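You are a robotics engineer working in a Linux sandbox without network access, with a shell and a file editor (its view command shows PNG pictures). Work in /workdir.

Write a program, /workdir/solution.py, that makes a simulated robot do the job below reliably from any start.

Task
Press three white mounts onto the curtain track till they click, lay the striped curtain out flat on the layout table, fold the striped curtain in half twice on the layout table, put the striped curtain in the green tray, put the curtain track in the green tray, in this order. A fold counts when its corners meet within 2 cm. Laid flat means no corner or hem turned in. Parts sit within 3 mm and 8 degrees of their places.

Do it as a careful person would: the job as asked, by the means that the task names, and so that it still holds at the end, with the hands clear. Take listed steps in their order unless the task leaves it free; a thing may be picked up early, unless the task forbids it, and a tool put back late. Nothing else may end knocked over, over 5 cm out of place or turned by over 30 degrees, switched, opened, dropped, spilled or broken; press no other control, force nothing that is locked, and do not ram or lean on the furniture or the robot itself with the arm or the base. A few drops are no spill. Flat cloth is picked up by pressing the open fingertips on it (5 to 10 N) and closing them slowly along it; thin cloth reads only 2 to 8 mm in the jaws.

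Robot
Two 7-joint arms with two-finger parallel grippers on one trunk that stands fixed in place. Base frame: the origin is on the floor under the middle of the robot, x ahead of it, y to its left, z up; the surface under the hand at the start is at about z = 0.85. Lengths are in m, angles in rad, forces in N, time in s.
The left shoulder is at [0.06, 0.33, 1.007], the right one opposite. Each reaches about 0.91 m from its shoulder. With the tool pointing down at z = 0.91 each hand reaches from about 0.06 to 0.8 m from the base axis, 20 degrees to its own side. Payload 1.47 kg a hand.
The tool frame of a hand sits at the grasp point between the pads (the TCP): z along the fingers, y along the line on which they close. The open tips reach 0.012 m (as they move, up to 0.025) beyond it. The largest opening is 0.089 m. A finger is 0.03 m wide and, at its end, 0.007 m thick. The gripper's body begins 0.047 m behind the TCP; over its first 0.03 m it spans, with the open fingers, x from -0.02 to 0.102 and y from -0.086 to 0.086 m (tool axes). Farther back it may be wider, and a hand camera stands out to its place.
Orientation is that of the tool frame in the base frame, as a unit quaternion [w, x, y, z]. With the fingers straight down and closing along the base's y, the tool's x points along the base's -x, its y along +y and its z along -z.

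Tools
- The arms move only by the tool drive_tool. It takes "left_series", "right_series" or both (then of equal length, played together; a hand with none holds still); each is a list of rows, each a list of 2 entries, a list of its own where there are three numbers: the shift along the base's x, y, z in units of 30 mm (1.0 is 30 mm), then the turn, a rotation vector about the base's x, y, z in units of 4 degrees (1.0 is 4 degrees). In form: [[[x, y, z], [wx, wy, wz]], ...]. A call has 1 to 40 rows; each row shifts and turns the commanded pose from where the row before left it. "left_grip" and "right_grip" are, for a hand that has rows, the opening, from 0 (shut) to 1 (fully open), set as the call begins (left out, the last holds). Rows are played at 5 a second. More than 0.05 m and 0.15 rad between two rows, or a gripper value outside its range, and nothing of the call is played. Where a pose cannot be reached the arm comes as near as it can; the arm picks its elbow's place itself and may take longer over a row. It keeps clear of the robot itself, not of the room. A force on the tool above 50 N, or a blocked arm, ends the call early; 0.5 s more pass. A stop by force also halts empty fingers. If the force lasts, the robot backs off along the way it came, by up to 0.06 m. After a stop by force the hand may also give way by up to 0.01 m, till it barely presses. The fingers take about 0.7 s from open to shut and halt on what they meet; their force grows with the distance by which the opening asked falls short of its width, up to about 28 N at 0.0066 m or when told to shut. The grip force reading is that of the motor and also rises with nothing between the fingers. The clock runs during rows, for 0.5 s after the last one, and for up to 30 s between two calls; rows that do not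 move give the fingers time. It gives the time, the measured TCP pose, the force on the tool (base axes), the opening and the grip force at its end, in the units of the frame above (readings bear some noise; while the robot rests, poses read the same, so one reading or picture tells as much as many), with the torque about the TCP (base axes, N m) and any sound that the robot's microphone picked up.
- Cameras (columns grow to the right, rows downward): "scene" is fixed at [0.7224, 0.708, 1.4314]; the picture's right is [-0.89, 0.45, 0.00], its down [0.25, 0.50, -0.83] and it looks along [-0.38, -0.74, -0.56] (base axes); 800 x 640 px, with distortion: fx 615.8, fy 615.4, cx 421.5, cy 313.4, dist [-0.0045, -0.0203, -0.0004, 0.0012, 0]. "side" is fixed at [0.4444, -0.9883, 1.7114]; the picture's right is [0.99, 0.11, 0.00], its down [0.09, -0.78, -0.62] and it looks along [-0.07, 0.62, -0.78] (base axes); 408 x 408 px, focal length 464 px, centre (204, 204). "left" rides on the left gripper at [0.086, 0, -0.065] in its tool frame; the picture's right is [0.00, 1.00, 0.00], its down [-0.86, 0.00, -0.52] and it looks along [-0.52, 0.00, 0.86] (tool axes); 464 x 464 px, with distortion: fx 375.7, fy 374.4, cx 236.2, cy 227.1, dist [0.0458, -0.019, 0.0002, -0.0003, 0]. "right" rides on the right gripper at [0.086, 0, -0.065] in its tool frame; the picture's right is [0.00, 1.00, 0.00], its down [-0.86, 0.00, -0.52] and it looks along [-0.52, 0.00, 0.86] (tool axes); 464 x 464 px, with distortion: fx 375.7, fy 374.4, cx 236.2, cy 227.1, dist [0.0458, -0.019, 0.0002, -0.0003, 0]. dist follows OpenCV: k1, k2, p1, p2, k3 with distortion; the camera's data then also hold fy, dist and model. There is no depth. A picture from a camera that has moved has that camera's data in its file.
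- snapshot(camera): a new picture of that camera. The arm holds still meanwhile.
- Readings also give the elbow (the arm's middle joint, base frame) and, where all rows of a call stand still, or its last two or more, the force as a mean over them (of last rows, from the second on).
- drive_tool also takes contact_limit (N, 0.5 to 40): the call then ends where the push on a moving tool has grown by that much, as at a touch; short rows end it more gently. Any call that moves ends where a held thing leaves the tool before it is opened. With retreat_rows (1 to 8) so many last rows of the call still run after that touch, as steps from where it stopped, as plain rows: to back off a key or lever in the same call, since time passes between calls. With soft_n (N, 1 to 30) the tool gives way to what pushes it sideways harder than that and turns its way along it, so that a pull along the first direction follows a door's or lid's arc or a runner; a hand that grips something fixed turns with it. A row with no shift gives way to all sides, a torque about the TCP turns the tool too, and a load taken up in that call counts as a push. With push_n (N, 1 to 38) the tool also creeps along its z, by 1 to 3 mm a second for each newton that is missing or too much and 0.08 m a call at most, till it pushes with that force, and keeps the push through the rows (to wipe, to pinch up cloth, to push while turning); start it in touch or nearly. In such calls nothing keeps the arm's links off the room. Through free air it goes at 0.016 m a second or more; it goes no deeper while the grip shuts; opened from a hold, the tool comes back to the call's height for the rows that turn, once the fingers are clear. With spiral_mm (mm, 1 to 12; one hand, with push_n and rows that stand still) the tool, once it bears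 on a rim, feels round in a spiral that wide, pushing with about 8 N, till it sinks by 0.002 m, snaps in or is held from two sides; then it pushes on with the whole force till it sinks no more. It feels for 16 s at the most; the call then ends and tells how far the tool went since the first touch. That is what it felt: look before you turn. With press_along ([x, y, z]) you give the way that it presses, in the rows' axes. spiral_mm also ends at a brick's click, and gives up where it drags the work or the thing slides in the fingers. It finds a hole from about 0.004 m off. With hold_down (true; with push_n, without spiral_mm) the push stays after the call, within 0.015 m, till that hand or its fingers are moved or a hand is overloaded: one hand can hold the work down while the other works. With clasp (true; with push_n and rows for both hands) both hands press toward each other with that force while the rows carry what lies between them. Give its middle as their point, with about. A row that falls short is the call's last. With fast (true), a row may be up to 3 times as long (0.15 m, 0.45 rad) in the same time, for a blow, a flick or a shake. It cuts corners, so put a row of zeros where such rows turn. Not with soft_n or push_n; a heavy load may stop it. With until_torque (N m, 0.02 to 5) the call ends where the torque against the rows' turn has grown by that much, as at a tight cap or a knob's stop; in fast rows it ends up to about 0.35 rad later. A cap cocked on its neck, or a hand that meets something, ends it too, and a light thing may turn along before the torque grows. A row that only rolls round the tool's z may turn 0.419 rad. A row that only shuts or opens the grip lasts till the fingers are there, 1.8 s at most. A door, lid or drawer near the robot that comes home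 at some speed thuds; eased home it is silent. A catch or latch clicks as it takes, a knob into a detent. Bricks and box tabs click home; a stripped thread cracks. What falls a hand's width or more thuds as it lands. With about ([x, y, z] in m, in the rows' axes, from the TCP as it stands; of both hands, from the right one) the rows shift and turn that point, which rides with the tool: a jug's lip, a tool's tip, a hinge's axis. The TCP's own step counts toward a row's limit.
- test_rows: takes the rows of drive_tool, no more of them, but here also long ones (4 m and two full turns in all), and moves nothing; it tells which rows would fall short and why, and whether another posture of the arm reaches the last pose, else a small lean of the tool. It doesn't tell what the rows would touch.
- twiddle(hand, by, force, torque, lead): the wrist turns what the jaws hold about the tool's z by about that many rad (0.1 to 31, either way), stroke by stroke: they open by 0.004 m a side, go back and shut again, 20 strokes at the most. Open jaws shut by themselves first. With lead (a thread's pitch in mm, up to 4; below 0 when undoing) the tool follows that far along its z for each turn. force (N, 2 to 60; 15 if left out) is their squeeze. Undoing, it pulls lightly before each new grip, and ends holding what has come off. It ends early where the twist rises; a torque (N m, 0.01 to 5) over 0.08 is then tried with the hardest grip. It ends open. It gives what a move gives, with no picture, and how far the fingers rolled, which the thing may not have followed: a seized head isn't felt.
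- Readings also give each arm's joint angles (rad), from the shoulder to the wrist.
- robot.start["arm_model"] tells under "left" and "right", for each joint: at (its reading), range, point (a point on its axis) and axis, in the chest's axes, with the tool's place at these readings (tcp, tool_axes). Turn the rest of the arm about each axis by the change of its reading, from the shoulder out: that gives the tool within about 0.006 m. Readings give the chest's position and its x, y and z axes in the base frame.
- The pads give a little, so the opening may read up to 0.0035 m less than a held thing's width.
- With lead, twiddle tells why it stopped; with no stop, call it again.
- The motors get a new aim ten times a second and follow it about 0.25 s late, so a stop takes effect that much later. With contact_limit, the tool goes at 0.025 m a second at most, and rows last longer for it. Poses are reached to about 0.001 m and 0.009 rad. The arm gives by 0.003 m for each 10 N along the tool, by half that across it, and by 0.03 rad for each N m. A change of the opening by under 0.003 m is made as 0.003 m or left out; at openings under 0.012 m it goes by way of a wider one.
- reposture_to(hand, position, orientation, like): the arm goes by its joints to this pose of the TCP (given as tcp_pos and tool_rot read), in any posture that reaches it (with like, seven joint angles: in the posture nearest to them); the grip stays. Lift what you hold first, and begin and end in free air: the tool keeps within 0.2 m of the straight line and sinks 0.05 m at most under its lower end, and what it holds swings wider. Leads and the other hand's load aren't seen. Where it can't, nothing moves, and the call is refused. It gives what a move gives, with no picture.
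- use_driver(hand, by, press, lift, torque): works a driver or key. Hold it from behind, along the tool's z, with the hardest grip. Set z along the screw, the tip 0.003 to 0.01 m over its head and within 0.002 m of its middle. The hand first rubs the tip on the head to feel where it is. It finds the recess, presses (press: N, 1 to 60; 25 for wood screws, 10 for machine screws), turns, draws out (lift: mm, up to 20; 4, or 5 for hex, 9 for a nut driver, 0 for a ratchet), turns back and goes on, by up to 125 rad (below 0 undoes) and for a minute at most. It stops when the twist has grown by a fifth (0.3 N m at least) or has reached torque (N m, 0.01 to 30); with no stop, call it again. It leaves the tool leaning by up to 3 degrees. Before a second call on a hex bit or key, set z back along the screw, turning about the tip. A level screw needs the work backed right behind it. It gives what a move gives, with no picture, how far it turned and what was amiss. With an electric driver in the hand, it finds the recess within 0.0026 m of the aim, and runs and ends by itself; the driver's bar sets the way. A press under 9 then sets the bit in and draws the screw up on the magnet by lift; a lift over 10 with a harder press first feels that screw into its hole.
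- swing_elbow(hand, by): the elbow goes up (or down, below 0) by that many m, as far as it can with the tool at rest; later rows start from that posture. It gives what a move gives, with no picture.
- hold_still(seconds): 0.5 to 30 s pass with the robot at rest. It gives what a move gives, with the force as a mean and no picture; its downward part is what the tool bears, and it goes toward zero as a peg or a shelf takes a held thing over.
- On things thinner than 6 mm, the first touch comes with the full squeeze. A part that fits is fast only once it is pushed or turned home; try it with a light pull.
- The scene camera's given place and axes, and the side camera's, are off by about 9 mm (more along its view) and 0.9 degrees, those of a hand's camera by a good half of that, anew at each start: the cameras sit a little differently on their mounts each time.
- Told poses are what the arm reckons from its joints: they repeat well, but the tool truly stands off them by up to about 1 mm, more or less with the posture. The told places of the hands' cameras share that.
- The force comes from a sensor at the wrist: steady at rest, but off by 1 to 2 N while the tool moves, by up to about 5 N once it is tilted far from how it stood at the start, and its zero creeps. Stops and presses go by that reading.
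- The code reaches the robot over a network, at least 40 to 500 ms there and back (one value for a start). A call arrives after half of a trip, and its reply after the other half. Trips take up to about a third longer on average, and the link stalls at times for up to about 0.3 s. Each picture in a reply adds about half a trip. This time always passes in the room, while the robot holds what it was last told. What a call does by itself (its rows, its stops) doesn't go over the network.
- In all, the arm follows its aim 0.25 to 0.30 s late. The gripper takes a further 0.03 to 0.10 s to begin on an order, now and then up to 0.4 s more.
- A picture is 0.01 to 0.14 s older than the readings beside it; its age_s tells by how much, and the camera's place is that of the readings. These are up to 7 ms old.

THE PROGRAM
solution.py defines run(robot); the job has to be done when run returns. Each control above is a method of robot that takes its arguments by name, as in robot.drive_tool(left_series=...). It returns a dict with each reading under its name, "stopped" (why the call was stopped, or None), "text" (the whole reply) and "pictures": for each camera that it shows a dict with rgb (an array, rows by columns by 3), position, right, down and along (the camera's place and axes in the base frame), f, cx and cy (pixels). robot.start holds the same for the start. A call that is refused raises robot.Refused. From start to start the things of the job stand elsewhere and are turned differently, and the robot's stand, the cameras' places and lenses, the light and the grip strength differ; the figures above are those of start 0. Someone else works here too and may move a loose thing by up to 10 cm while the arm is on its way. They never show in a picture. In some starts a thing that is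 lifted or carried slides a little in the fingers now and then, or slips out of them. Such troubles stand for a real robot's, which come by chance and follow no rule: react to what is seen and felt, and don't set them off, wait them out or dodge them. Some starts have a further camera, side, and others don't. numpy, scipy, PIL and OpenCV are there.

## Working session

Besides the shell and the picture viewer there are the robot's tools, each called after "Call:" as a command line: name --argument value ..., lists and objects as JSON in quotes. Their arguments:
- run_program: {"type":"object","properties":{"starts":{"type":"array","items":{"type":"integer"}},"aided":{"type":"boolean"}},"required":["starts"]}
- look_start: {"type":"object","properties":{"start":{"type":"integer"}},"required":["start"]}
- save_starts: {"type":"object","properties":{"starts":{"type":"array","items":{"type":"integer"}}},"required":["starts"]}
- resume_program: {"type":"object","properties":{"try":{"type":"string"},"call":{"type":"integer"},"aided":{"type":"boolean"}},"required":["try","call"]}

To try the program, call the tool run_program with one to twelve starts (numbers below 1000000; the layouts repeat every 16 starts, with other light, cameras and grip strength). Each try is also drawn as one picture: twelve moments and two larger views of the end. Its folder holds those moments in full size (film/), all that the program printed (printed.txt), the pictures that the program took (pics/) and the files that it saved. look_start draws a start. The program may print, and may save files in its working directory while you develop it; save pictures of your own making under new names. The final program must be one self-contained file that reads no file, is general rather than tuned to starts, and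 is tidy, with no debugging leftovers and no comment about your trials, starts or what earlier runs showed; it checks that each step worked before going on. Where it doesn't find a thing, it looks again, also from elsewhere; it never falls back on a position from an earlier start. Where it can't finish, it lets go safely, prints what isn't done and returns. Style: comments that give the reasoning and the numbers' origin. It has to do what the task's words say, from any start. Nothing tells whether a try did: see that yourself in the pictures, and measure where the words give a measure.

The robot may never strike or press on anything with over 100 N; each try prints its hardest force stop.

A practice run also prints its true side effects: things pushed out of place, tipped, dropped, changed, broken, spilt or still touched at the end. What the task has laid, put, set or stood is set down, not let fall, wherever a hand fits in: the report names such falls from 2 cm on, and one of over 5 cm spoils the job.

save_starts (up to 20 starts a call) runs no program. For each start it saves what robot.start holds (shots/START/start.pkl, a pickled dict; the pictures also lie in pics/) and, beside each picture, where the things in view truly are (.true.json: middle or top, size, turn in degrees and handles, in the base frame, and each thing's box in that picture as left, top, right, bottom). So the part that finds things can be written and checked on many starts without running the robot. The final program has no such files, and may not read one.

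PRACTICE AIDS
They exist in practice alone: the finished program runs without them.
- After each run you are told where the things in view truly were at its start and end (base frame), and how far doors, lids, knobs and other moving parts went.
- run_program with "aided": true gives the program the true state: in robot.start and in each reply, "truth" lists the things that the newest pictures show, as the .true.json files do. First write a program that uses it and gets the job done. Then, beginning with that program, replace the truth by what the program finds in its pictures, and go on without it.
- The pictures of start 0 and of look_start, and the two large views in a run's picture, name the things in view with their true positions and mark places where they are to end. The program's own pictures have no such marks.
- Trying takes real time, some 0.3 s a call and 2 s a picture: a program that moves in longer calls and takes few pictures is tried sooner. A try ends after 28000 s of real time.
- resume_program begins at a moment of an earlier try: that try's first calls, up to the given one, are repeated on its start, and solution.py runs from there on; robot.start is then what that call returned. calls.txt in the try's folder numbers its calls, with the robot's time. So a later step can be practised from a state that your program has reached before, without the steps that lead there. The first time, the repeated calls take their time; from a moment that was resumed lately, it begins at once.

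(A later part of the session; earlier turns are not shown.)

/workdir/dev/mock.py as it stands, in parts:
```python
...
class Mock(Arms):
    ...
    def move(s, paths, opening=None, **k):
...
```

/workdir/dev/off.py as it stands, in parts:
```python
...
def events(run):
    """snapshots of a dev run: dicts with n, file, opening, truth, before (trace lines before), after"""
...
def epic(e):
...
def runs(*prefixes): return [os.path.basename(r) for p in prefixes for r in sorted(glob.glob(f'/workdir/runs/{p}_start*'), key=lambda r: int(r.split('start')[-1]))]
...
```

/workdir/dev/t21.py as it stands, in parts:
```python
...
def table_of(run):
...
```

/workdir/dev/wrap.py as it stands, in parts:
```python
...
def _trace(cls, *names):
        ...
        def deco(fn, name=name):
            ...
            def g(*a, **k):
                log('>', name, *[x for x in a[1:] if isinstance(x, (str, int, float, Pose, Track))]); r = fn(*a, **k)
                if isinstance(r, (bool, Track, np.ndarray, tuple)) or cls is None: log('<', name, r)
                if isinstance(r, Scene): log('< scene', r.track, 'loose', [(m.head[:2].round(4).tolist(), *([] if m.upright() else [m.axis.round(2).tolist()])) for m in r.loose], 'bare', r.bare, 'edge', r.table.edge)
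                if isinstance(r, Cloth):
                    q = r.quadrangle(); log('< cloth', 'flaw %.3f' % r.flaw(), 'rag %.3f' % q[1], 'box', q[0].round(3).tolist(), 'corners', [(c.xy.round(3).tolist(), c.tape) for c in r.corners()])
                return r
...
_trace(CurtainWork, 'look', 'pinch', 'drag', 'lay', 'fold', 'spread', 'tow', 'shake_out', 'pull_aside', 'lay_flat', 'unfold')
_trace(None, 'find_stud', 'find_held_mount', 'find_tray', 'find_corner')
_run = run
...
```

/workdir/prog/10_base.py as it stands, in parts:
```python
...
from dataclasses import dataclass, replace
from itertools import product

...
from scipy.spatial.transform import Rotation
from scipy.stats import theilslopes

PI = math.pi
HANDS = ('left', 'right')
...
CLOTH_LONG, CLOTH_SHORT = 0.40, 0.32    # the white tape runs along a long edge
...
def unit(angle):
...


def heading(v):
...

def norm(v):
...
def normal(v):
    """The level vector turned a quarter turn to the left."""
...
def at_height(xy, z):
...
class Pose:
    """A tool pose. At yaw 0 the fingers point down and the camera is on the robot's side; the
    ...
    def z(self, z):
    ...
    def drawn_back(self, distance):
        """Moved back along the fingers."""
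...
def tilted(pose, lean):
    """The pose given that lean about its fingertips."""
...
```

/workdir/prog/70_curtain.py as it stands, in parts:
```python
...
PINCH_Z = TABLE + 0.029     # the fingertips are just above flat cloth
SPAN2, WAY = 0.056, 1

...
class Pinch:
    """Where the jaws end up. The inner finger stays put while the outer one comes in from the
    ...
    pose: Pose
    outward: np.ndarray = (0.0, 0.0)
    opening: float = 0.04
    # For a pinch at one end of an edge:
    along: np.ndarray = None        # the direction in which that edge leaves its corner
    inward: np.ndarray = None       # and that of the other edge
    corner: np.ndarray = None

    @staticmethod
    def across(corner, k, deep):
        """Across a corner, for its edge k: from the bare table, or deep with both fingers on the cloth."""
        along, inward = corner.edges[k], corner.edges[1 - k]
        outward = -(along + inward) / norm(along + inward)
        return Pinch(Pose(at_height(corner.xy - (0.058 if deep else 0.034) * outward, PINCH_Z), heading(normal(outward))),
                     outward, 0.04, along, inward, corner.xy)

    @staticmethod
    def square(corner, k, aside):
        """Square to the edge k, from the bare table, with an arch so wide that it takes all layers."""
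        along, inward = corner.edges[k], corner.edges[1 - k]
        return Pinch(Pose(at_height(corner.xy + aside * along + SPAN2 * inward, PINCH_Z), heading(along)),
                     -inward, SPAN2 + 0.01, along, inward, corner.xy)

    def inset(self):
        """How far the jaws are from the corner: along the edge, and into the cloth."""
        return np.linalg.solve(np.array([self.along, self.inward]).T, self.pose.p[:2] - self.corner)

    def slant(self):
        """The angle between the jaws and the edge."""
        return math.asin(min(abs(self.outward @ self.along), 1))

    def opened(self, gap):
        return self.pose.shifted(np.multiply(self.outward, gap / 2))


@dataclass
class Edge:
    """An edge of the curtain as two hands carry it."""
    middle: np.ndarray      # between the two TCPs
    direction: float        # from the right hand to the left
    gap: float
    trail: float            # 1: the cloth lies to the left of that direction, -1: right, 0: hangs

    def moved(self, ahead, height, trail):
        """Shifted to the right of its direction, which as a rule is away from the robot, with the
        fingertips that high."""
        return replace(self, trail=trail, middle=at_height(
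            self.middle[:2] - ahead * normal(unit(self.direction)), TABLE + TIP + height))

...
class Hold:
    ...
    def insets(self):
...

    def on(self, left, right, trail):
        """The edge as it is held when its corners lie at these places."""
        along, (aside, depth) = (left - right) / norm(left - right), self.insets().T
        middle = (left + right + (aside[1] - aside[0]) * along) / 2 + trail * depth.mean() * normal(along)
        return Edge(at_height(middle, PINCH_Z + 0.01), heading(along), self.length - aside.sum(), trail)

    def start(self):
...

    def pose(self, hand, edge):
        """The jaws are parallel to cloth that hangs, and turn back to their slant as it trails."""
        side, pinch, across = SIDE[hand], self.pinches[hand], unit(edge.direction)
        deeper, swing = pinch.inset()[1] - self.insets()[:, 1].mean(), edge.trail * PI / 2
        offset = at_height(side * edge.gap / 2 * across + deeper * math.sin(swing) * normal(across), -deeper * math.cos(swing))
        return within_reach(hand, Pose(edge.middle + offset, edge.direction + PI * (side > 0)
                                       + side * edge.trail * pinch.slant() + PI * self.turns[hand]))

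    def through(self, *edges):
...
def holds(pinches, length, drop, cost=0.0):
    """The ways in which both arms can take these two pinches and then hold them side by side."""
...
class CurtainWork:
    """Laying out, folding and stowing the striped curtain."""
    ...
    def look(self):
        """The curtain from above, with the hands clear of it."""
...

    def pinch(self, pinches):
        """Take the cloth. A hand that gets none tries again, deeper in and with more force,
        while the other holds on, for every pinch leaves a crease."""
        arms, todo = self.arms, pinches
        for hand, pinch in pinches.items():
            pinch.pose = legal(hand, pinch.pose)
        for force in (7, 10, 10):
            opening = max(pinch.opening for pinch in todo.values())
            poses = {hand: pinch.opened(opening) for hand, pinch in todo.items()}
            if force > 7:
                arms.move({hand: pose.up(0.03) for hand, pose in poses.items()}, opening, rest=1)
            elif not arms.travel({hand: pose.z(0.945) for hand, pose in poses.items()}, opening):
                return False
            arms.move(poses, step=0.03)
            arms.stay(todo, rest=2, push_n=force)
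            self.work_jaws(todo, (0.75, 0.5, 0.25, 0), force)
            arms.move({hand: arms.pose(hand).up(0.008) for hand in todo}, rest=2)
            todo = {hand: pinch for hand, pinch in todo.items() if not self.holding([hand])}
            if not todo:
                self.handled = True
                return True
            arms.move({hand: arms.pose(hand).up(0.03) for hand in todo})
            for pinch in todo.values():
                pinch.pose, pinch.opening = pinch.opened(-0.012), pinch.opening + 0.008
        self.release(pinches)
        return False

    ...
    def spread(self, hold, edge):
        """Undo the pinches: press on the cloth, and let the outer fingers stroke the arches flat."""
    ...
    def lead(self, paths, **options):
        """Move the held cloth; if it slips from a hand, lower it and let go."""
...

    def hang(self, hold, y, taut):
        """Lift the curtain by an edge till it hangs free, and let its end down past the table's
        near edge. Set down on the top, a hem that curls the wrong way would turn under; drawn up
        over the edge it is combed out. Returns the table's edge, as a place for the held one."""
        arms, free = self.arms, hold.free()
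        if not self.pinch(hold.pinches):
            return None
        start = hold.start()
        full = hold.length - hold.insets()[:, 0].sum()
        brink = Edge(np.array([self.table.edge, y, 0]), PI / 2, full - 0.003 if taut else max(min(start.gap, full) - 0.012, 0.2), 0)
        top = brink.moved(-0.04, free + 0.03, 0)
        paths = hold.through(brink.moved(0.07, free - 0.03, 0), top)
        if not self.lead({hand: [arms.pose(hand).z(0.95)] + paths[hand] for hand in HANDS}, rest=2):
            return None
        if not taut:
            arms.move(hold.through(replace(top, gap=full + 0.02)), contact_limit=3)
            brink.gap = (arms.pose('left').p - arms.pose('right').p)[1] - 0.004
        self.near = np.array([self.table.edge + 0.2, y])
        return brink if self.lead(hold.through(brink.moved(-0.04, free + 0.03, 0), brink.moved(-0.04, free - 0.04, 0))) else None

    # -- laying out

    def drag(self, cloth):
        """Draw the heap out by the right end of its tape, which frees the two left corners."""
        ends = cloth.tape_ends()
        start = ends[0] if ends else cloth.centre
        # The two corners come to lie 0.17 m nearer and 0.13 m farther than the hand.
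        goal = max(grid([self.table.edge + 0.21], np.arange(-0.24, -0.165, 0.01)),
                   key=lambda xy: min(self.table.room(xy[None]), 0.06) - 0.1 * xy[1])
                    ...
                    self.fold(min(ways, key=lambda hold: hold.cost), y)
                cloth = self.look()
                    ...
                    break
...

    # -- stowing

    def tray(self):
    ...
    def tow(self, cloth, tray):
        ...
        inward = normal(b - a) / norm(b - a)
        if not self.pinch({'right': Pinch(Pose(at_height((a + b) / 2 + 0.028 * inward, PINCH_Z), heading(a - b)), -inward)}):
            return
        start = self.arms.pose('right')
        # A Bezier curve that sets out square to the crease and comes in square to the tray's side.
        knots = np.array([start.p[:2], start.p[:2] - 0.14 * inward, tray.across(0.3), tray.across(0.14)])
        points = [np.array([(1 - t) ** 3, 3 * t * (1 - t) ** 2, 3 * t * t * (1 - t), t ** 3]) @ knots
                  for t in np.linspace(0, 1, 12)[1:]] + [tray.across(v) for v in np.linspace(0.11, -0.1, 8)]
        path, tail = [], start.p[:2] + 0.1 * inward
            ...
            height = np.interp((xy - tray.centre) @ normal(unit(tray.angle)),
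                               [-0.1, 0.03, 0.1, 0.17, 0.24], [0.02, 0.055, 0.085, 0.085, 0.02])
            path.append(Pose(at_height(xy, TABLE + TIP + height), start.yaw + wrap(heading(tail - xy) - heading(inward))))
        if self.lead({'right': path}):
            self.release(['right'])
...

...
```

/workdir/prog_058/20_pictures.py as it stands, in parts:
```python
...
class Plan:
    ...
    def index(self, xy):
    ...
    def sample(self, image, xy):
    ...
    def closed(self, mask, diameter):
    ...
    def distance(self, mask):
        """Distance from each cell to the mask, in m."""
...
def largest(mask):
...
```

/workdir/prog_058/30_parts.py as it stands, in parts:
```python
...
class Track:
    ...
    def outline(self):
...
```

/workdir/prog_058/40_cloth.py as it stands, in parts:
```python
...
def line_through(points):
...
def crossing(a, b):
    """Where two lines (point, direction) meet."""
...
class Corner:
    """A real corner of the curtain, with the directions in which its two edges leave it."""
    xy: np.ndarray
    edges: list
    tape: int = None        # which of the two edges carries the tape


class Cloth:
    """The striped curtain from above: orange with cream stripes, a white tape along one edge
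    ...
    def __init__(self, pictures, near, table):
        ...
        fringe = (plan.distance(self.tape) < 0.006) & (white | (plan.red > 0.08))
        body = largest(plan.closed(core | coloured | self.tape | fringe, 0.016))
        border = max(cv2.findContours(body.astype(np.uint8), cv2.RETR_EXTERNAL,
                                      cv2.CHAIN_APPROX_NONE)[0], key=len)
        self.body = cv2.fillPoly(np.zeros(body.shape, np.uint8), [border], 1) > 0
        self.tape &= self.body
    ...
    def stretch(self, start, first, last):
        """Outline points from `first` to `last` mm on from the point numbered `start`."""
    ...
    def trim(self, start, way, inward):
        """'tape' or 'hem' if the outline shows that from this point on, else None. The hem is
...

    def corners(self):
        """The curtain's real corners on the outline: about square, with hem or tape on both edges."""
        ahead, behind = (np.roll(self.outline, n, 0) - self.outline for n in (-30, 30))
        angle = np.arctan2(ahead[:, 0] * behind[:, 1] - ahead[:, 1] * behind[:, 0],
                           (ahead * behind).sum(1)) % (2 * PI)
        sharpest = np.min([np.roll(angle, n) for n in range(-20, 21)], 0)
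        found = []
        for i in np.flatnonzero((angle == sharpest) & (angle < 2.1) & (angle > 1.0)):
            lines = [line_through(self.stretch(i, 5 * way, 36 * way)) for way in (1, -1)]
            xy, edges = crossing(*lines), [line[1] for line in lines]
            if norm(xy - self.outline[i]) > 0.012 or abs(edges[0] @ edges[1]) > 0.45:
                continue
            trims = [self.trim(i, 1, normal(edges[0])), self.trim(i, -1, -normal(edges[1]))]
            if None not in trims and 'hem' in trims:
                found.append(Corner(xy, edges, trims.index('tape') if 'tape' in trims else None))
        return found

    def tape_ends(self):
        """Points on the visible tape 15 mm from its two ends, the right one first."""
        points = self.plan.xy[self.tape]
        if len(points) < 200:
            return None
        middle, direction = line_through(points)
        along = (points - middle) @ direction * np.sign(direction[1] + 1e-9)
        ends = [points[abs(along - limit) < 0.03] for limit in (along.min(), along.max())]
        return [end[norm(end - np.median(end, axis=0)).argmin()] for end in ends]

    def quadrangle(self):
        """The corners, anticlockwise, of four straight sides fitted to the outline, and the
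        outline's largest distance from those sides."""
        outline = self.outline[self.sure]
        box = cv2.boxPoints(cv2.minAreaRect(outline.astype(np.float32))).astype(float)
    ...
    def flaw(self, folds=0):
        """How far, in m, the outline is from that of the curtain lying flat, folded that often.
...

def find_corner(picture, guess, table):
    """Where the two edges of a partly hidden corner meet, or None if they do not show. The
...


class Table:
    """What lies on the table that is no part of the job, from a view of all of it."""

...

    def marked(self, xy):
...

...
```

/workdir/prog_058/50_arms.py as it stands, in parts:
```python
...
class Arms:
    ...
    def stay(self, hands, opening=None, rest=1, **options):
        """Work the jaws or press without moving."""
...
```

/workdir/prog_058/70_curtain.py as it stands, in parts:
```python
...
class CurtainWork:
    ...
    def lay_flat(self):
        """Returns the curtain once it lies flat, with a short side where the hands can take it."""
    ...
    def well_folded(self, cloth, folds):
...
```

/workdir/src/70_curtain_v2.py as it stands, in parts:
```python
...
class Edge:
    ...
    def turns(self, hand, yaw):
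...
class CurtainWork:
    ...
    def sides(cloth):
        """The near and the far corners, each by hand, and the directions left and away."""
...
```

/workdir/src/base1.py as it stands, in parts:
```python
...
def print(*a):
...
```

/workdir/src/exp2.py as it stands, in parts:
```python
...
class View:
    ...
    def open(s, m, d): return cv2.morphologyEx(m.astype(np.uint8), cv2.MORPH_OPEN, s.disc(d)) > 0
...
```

View /workdir/view/m.png

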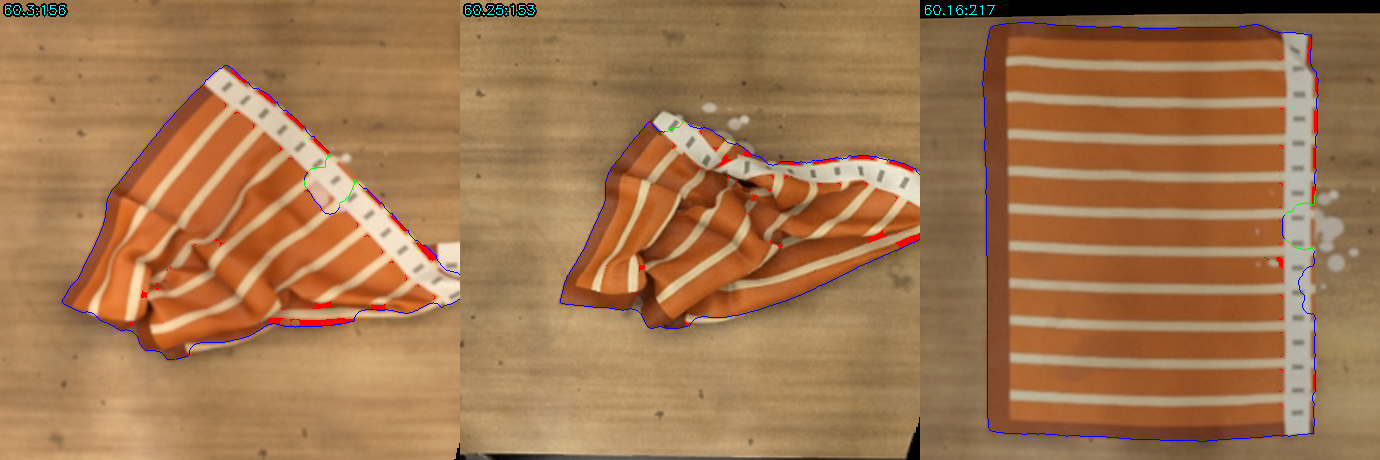

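```bash
cd /workdir && cp -r prog prog_060 && python3 - <<'E'
import re
p='prog/40_cloth.py'; s=open(p).read()
s=s.replace("""        body = largest(plan.closed(core | coloured | self.tape | fringe, 0.016))
""","""        body = largest(plan.closed(core | coloured | self.tape | fringe, 0.016))
        # Tape that lies on paint leaves a notch.
        body |= plan.closed(body, 0.09) & (plan.distance((plan.pale > 0.5) & table.marked(plan.xy)) < 0.006)
""")
a=s.index("def find_corner"); b=s.index("class Table:")
s=s[:a]+s[b:]
s=s.replace('''    """A real corner of the curtain, with the directions in which its two edges leave it."""
    xy: np.ndarray
    edges: list
    tape: int = None        # which of the two edges carries the tape
''','''    """A corner of the curtain, with the directions in which its two edges leave it."""
    xy: np.ndarray
    edges: list
    number: int             # of its point on the outline
    taped: bool
    clear: bool             # square, with hem or tape on both edges; else it may be turned in
''')
a=s.index("    def corners(self):"); b=s.index("    def tape_ends")
s=s[:a]+'''    def corners(self):
        """The sharp bends of the outline that are, or may be, corners of the curtain."""
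        ahead, behind = (np.roll(self.outline, n, 0) - self.outline for n in (-30, 30))
        angle = np.arctan2(ahead[:, 0] * behind[:, 1] - ahead[:, 1] * behind[:, 0],
                           (ahead * behind).sum(1)) % (2 * PI)
        sharpest = np.min([np.roll(angle, n) for n in range(-20, 21)], 0)
        to_tape = self.plan.distance(self.tape)
        for i in np.flatnonzero((angle == sharpest) & (angle < 2.3)):
            lines = [line_through(self.stretch(i, 5 * way, 36 * way)) for way in (1, -1)]
            xy, edges = crossing(*lines), [line[1] for line in lines]
            trims = [self.trim(i, 1, normal(edges[0])), self.trim(i, -1, -normal(edges[1]))]
            clear = norm(xy - self.outline[i]) < 0.012 and abs(edges[0] @ edges[1]) < 0.45 \\
                and None not in trims and 'hem' in trims
            if not clear:
                middle = heading(ahead[i]) + angle[i] / 2
                xy, edges = self.outline[i], [unit(middle - PI / 4), unit(middle + PI / 4)]
            yield Corner(xy, edges, i, self.plan.sample(to_tape, xy) < 0.03, clear)

    def edges(self):
        """Pairs of corners with a real edge between them, and how much that is in doubt."""
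        for a, b in permutations(list(self.corners()), 2):
            gap, run = norm(b.xy - a.xy), (b.number - a.number) % len(self.outline)
            if 0.14 < gap and run < 1300 * gap + 20:
                trims = [self.trim(a.number + n, 1, normal(line_through(self.stretch(a.number + n, 20, 60))[1]))
                         for n in range(-20, run - 60, 20)]
                bent = 2 - (a.edges[0] - b.edges[1]) @ (b.xy - a.xy) / gap
                folded = trims.count(None) / len(trims)
                if bent < 1 and (folded < 0.5 or a.clear and b.clear):
                    yield a, b, bent + folded + 1.5 * (2 - a.clear - b.clear)

'''+s[b:]
open(p,'w').write(s)
p='prog/10_base.py'; s=open(p).read()
s=s.replace("from itertools import product","from itertools import permutations, product").replace("from scipy.stats import theilslopes\n","")
open(p,'w').write(s)

p='prog/70_curtain.py'; s=open(p).read()
s=s.replace("SPAN2, WAY = 0.056, 1","OPENING, FORCE, STRETCH, LEAN, STEER, TOW = (0.05, 0.04), 7, 0, 0.5, True, 0.028")
a=s.index("    @staticmethod\n    def square"); b=s.index("    def inset")
s=s[:a]+'''    @staticmethod
    def astride(end, along, aside, opening):
        """Astride a line that is to become a crease, that far from its end."""
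        return Pinch(Pose(at_height(end + aside * along, PINCH_Z), heading(along)),
                     np.zeros(2), opening, along, normal(along), end)

'''+s[b:]
a=s.index("    def on(self, left"); b=s.index("    def pose(self, hand, edge)")
s=s[:a]+'''    def gap(self):
        return norm(self.pinches['left'].pose.p - self.pinches['right'].pose.p)

'''+s[b:]
a=s.index("    def hang(self"); b=s.index("    # -- laying out")
s=s[:a]+'''    def hang(self, hold, y, gap):
        """Lift the held cloth till it hangs free, just beyond the table's near edge."""
        top = Edge(np.array([self.table.edge, y, 0]), PI / 2, gap, 0).moved(-0.04, hold.free() + 0.03, 0)
        if hold.free() < 0.25:
            paths = {hand: [self.arms.pose(hand).z(top.middle[2])] for hand in HANDS}
        else:   # the arms get that high only near the robot
            paths = {hand: [self.arms.pose(hand).z(0.95), hold.pose(hand, top.moved(0.11, hold.free() - 0.03, 0))]
                     for hand in HANDS}
        self.near = np.array([self.table.edge + 0.2, y])
        return top if self.lead({hand: paths[hand] + [hold.pose(hand, top)] for hand in HANDS}, rest=2) else None

    def comb(self, hold, top, path):
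        """Let the cloth's end down past the table's edge and draw it along the path. Set down on
        the top, a hem that curls the wrong way would turn under; the edge combs it out."""
        return self.lead(hold.through(top, top.moved(0, hold.free() - 0.04, 0))) and self.lead(hold.through(*path))

'''+s[b:]
a=s.index("    @staticmethod\n    def lay_holds"); b=s.index("    # -- stowing")
s=s[:a]+'''    @staticmethod
    def lay_holds(cloth):
        """Ways to lift the curtain by an edge; a straight, short edge is the best."""
        for a, b, doubt in cloth.edges():
            short = a.taped != b.taped
            length, drop = (CLOTH_SHORT, CLOTH_LONG) if short else (CLOTH_LONG, CLOTH_SHORT)
            if norm(b.xy - a.xy) < length + 0.025:
                pinches = [Pinch.across(a, 0, short or not a.clear), Pinch.across(b, 1, not (short and b.clear))]
                for hold in holds(pinches, length, drop, doubt + (not short)):
                    if hold.pinches['right'].corner is a.xy:    # else the edge would be turned over
                        yield hold

    def lay(self, hold):
        """Draw the curtain over the table's edge and out, so that it trails flat behind."""
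        arms, full = self.arms, hold.length - hold.insets()[:, 0].sum()
        top = self.pinch(hold.pinches) and self.hang(hold, 0, max(min(hold.gap(), full) - 0.012, 0.2))
        if top:
            arms.move(hold.through(replace(top, gap=full + 0.02)), contact_limit=3)
            top.gap = (arms.pose('left').p - arms.pose('right').p)[1] - 0.004
            end = top.moved(0.1 + hold.free(), 0.014, 1)
            if self.comb(hold, top, [end.moved(-0.24, 0.07, 0.5), end]):
                self.spread(hold, end)

    # -- folding

    @staticmethod
    def fold_holds(cloth, folds):
        """Ways to take the curtain by the line that halves its long sides. It is not quite a
        rectangle, so that line is set square to them rather than through their middles."""
        box = cloth.quadrangle()[0]
        a, b, c, d = np.roll(box, int(norm(box[1] - box[0]) < norm(box[2] - box[1])), 0)
        long = b - a + c - d
        along = normal(long) / norm(long)
        length = (c + d - a - b) @ along / 2
        # With a camera between them the hands have to be 0.175 apart.
        aside = min((length - 0.175) / 2, 0.018)
        pinches = [Pinch.astride(box.mean(0) - way * length / 2 * along, way * along, aside, OPENING[folds]) for way in (1, -1)]
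        return [hold for hold in holds(pinches, length, norm(long) / 4 - 0.02) if hold.turns['left'] == 0 or not folds]

    def fold(self, hold, y, turn):
        """Lift the curtain by its middle, so that the halves hang side by side, and draw it out
        flat again. No finger comes near the corners, so they lie as they hung. On the way it is
        steered to the right by `turn`."""
        arms, free = self.arms, hold.free()
        top = self.pinch(hold.pinches, FORCE) and self.hang(hold, y, hold.gap() + STRETCH)
        if not top:
            return
        path = [top.moved(0.05, free - 0.04, 0)]
        step = 0.047 if turn else (free + 0.07) / 7
        for k, height in enumerate(np.linspace(free - 0.04, 0.014, 8)[1:]):
            bend = turn / 12 * (k < 6)
            ahead = replace(path[-1], direction=path[-1].direction - bend).moved(step, height, 0)
            path.append(replace(ahead, direction=ahead.direction - bend))
        if self.comb(hold, top, path):
            back = normal(unit(path[-1].direction))
            leaning = {hand: tilted(arms.pose(hand), LEAN * back) for hand in HANDS}
            arms.move(leaning)
            arms.stay(HANDS, 0.025)
            arms.move({hand: pose.drawn_back(0.06) for hand, pose in leaning.items()}, step=0.02)
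            self.near = path[-1].middle[:2] + free / 2 * back

    def fold_twice(self):
        """Lay the curtain flat and fold it; returns it as it then lies, and whether that is right."""
        cloth = self.lay_flat()
        for folds, (y, turn) in enumerate(((0, 0), (0.08, PI / 2) if STEER else (0.04, 0))):
            for _ in range(2):      # a pinch that takes nothing leaves it as it was
                ways = self.fold_holds(cloth, folds)
                if ways:
                    self.fold(min(ways, key=lambda hold: hold.cost), y, turn)
                cloth = self.look()
                if cloth.flaw(folds) > 0.02:
                    break
            if not self.well_folded(cloth, folds + 1):
                return cloth, False
        return cloth, True

'''+s[b:]
s=s.replace("def pinch(self, pinches):","def pinch(self, pinches, first=7):").replace("for force in (7, 10, 10):","for attempt, force in enumerate((first, 10, 10)):").replace("if force > 7:","if attempt:")
s=s.replace("(a + b) / 2 + 0.028 * inward, PINCH_Z), heading(a - b)), -inward)","(a + b) / 2 + TOW * inward, PINCH_Z), heading(a - b)), -inward, TOW + 0.016)")
s=s.replace("""start.p[:2] - 0.14 * inward, tray.across(0.3), tray.across(0.14)])""","""start.p[:2] - way * inward, tray.across(0.14 + way), tray.across(0.14)])""")
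s=s.replace("""        # A Bezier curve that""","""        way = 0.4 * norm(start.p[:2] - tray.across(0.14))
        # A Bezier curve that""")
s=s.replace("""        if self.lead({'right': path}):""","""        if self.lead({'right': path[:6]}) and self.lead({'right': path[6:16]}) and self.lead({'right': path[16:]}):""")
s=s.replace("np.linspace(0.11, -0.1, 8)","np.linspace(0.11, -0.085, 8)").replace("[-0.1, 0.03, 0.1, 0.17, 0.24]","[-0.085, 0.03, 0.1, 0.17, 0.24]")
open(p,'w').write(s)
E
sed -i "s/\[(c.xy.round(3).tolist(), c.tape) for c in r.corners()\]/[(c.xy.round(3).tolist(), int(c.taped), int(c.clear)) for c in r.corners()]/; s/, 'find_tray', 'find_corner')/, 'find_tray')/" dev/wrap.py
cd dev; cat > t37.py <<'E'
# lay ways after every drag / lay
from t21 import *
for run in runs(*sys.argv[1:]):
    for e in events(run):
        if not any(x.startswith('< cloth') for x in e['after']) or e['curtain'] is None or e['stage'] != 'look': continue
        t = e['curtain'][:, :2]
        if min(norm(t[i] - t[j]) for i in range(4) for j in range(i)) < 0.05: continue
        c = Cloth([epic(e)], t.mean(0), table_of(run)); ways = sorted(CurtainWork.lay_holds(c), key=lambda h: h.cost)
        f = lambda h: ' '.join('%d:%d' % (norm(t - p.corner).argmin(), 1000 * norm(t - p.corner).min()) for p in h.pinches.values())
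        print(run[1:], e['n'], 'flaw %.3f' % c.flaw(), 'spread %.2f' % c.spread(), ' | '.join('%.1f L%.2f %s' % (h.cost, h.length, f(h)) for h in ways[:3]))
E
python3 t37.py 059 060
```

```text
59_start0 121 flaw 0.233 spread 0.26 4.5 L0.40 3:38 2:52
59_start0 134 flaw 0.188 spread 0.49 0.4 L0.32 0:1 3:1 | 3.0 L0.40 3:1 2:0 | 3.2 L0.40 3:1 2:45
59_start0 148 flaw 0.013 spread 1.06 
59_start0 166 flaw 0.008 spread 1.08 0.1 L0.32 1:12 2:5
59_start1 155 flaw 0.230 spread 0.29 
59_start1 168 flaw 0.117 spread 0.63 0.3 L0.32 0:1 3:1 | 2.6 L0.32 0:57 3:1 | 2.7 L0.40 3:1 2:49
59_start1 187 flaw 0.011 spread 1.07 0.1 L0.32 0:3 3:10
59_start2 123 flaw 0.224 spread 0.26 3.5 L0.32 0:13 2:9 | 4.6 L0.40 3:27 2:9 | 4.8 L0.40 3:27 2:27
59_start2 136 flaw 0.186 spread 0.48 0.5 L0.32 0:1 3:1 | 2.4 L0.32 0:61 3:1 | 2.9 L0.40 3:1 2:15
59_start2 156 flaw 0.088 spread 0.92 1.6 L0.32 0:81 3:0
59_start2 171 flaw 0.094 spread 0.68 
59_start4 122 flaw 0.205 spread 0.31 2.6 L0.40 3:1 2:60 | 4.0 L0.40 3:54 2:60
59_start4 137 flaw 0.152 spread 0.47 0.4 L0.32 0:2 3:0 | 1.4 L0.32 0:56 3:0 | 2.6 L0.40 3:0 2:44
59_start4 156 flaw 0.017 spread 1.06 1.6 L0.32 0:2 3:14
59_start4 175 flaw 0.014 spread 1.05 1.8 L0.32 1:1 2:11
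59_start5 198 flaw 0.186 spread 0.30 2.6 L0.40 3:0 2:67 | 4.2 L0.40 3:75 2:67
59_start5 211 flaw 0.134 spread 0.52 0.4 L0.32 0:3 3:1 | 2.7 L0.40 3:1 2:67
59_start5 230 flaw 0.154 spread 0.64 
59_start6 143 flaw 0.204 spread 0.31 
59_start6 156 flaw 0.165 spread 0.52 0.4 L0.32 0:3 3:0 | 2.6 L0.32 0:53 3:0 | 2.7 L0.40 3:0 2:59
59_start6 170 flaw 0.012 spread 1.06 1.5 L0.32 0:0 3:5
59_start8 123 flaw 0.205 spread 0.31 
59_start8 138 flaw 0.162 spread 0.56 0.3 L0.32 0:2 3:1 | 2.7 L0.32 0:51 3:1 | 2.7 L0.40 3:1 2:56
59_start8 156 flaw 0.017 spread 1.04 1.5 L0.32 0:21 3:2
59_start8 178 flaw 0.019 spread 1.06 1.6 L0.32 1:18 2:14
59_start9 124 flaw 0.236 spread 0.23 
59_start9 137 flaw 0.148 spread 0.51 0.4 L0.32 0:2 3:0 | 2.7 L0.40 3:0 2:60
59_start9 156 flaw 0.045 spread 1.00 1.9 L0.32 0:3 3:1
59_start9 181 flaw 0.053 spread 0.95 
59_start9 205 flaw 0.034 spread 1.01 3.2 L0.32 0:57 3:25 | 3.2 L0.32 0:64 3:25
59_start10 152 flaw 0.189 spread 0.27 
59_start10 166 flaw 0.176 spread 0.52 0.3 L0.32 0:1 3:0
59_start10 185 flaw 0.019 spread 1.06 1.6 L0.32 0:3 3:21
59_start10 203 flaw 0.022 spread 1.07 0.1 L0.32 1:9 2:1
59_start11 146 flaw 0.205 spread 0.31 2.6 L0.40 3:2 2:59 | 4.0 L0.40 3:55 2:59
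59_start11 160 flaw 0.164 spread 0.51 0.4 L0.32 0:2 3:0 | 2.7 L0.32 0:57 3:0 | 2.7 L0.40 3:0 2:56
59_start11 174 flaw 0.026 spread 0.97 0.2 L0.32 0:8 3:8
59_start11 189 flaw 0.024 spread 0.99 0.1 L0.32 0:7 3:9
59_start12 124 flaw 0.204 spread 0.31 2.6 L0.40 3:1 2:61 | 3.4 L0.32 0:21 3:55 | 4.1 L0.40 3:55 2:61
59_start12 137 flaw 0.146 spread 0.57 0.3 L0.32 0:2 3:0 | 2.6 L0.32 0:52 3:0 | 2.7 L0.40 3:0 2:65
59_start12 155 flaw 0.018 spread 1.04 
59_start12 177 flaw 0.030 spread 1.04 1.6 L0.32 1:25 2:8
59_start12 196 flaw 0.028 spread 0.96 4.4 L0.40 3:31 2:4 | 4.5 L0.40 2:4 1:36
59_start15 136 flaw 0.204 spread 0.31 
59_start15 149 flaw 0.155 spread 0.54 0.4 L0.32 0:4 3:0 | 2.7 L0.40 3:0 2:64 | 2.9 L0.32 0:45 3:0
59_start15 169 flaw 0.041 spread 0.97 0.2 L0.32 0:4 3:13
59_start15 188 flaw 0.018 spread 1.05 0.1 L0.32 0:8 3:13
60_start3 140 flaw 0.222 spread 0.25 4.5 L0.40 3:38 2:47 | 4.6 L0.40 3:4 2:47
60_start3 156 flaw 0.177 spread 0.50 1.8 L0.32 0:23 3:2 | 2.9 L0.40 3:2 2:49
60_start7 142 flaw 0.204 spread 0.31 
60_start7 159 flaw 0.171 spread 0.49 0.4 L0.32 0:4 3:1 | 2.7 L0.40 3:1 2:57
60_start7 182 flaw 0.007 spread 1.05 0.1 L0.32 0:4 3:0
60_start13 119 flaw 0.259 spread 0.26 4.3 L0.40 3:54 2:42
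60_start13 135 flaw 0.173 spread 0.55 0.3 L0.32 0:1 3:1 | 3.0 L0.40 3:1 2:29
60_start13 156 flaw 0.011 spread 1.07 0.1 L0.32 0:1 3:2
60_start14 117 flaw 0.204 spread 0.31 
60_start14 133 flaw 0.141 spread 0.50 0.5 L0.32 0:1 3:1 | 2.6 L0.40 3:1 2:50 | 2.8 L0.32 0:49 3:1
60_start14 165 flaw 0.009 spread 1.05 0.1 L0.32 0:4 3:2
60_start16 138 flaw 0.235 spread 0.25 4.3 L0.40 3:37 2:53
60_start16 154 flaw 0.196 spread 0.46 0.4 L0.32 0:2 3:2 | 3.1 L0.40 3:2 2:3 | 3.1 L0.40 3:2 2:48
60_start16 175 flaw 0.015 spread 1.05 0.1 L0.32 0:3 3:0
60_start16 196 flaw 0.014 spread 1.04 0.1 L0.32 0:3 3:1
60_start16 217 flaw 0.010 spread 1.05 0.1 L0.32 0:3 3:1
60_start17 125 flaw 0.231 spread 0.29 
60_start17 141 flaw 0.133 spread 0.60 0.4 L0.32 0:4 3:3 | 2.6 L0.32 0:53 3:3 | 2.6 L0.40 3:3 2:51
60_start17 163 flaw 0.009 spread 1.07 0.1 L0.32 0:2 3:3
60_start17 229 flaw 0.185 spread 0.35 
60_start18 133 flaw 0.211 spread 0.25 4.5 L0.40 3:21 2:10 | 4.5 L0.40 3:23 2:25 | 4.7 L0.40 3:23 2:10
60_start18 149 flaw 0.197 spread 0.51 0.5 L0.32 0:3 3:2 | 2.5 L0.32 0:64 3:2 | 2.8 L0.40 3:2 2:10
60_start18 171 flaw 0.010 spread 1.06 0.1 L0.32 0:3 3:3
60_start20 115 flaw 0.205 spread 0.31 4.1 L0.40 3:57 2:60 | 4.1 L0.40 3:1 2:60
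60_start20 133 flaw 0.144 spread 0.58 0.4 L0.32 0:4 3:1 | 2.6 L0.40 3:1 2:39 | 2.6 L0.32 0:55 3:1
60_start20 156 flaw 0.016 spread 1.06 0.2 L0.32 0:0 3:0
60_start20 179 flaw 0.008 spread 1.06 0.1 L0.32 0:6 3:3
60_start20 227 flaw 0.173 spread 0.37 2.2 L0.32 1:118 2:2
60_start20 245 flaw 0.182 spread 0.32 
60_start22 156 flaw 0.203 spread 0.31 
60_start22 172 flaw 0.141 spread 0.58 0.3 L0.32 0:1 3:0 | 2.6 L0.40 3:0 2:66 | 2.6 L0.32 0:53 3:0
60_start22 193 flaw 0.011 spread 1.06 0.1 L0.32 0:1 3:0
60_start24 119 flaw 0.203 spread 0.31 
60_start24 135 flaw 0.141 spread 0.57 0.4 L0.32 0:2 3:0 | 2.6 L0.40 3:0 2:66 | 2.7 L0.32 0:56 3:0
60_start24 158 flaw 0.008 spread 1.07 0.1 L0.32 0:2 3:1
60_start24 214 flaw 0.174 spread 0.38 3.6 L0.32 1:118 2:1
60_start25 137 flaw 0.236 spread 0.24 
60_start25 153 flaw 0.163 spread 0.39 1.8 L0.32 0:4 3:11 | 4.6 L0.40 3:11 2:69
60_start26 129 flaw 0.229 spread 0.27 4.6 L0.40 3:12 2:61
60_start26 146 flaw 0.189 spread 0.58 0.4 L0.32 0:1 3:1 | 2.6 L0.40 3:1 2:57
60_start26 170 flaw 0.009 spread 1.05 0.1 L0.32 0:9 3:1
```

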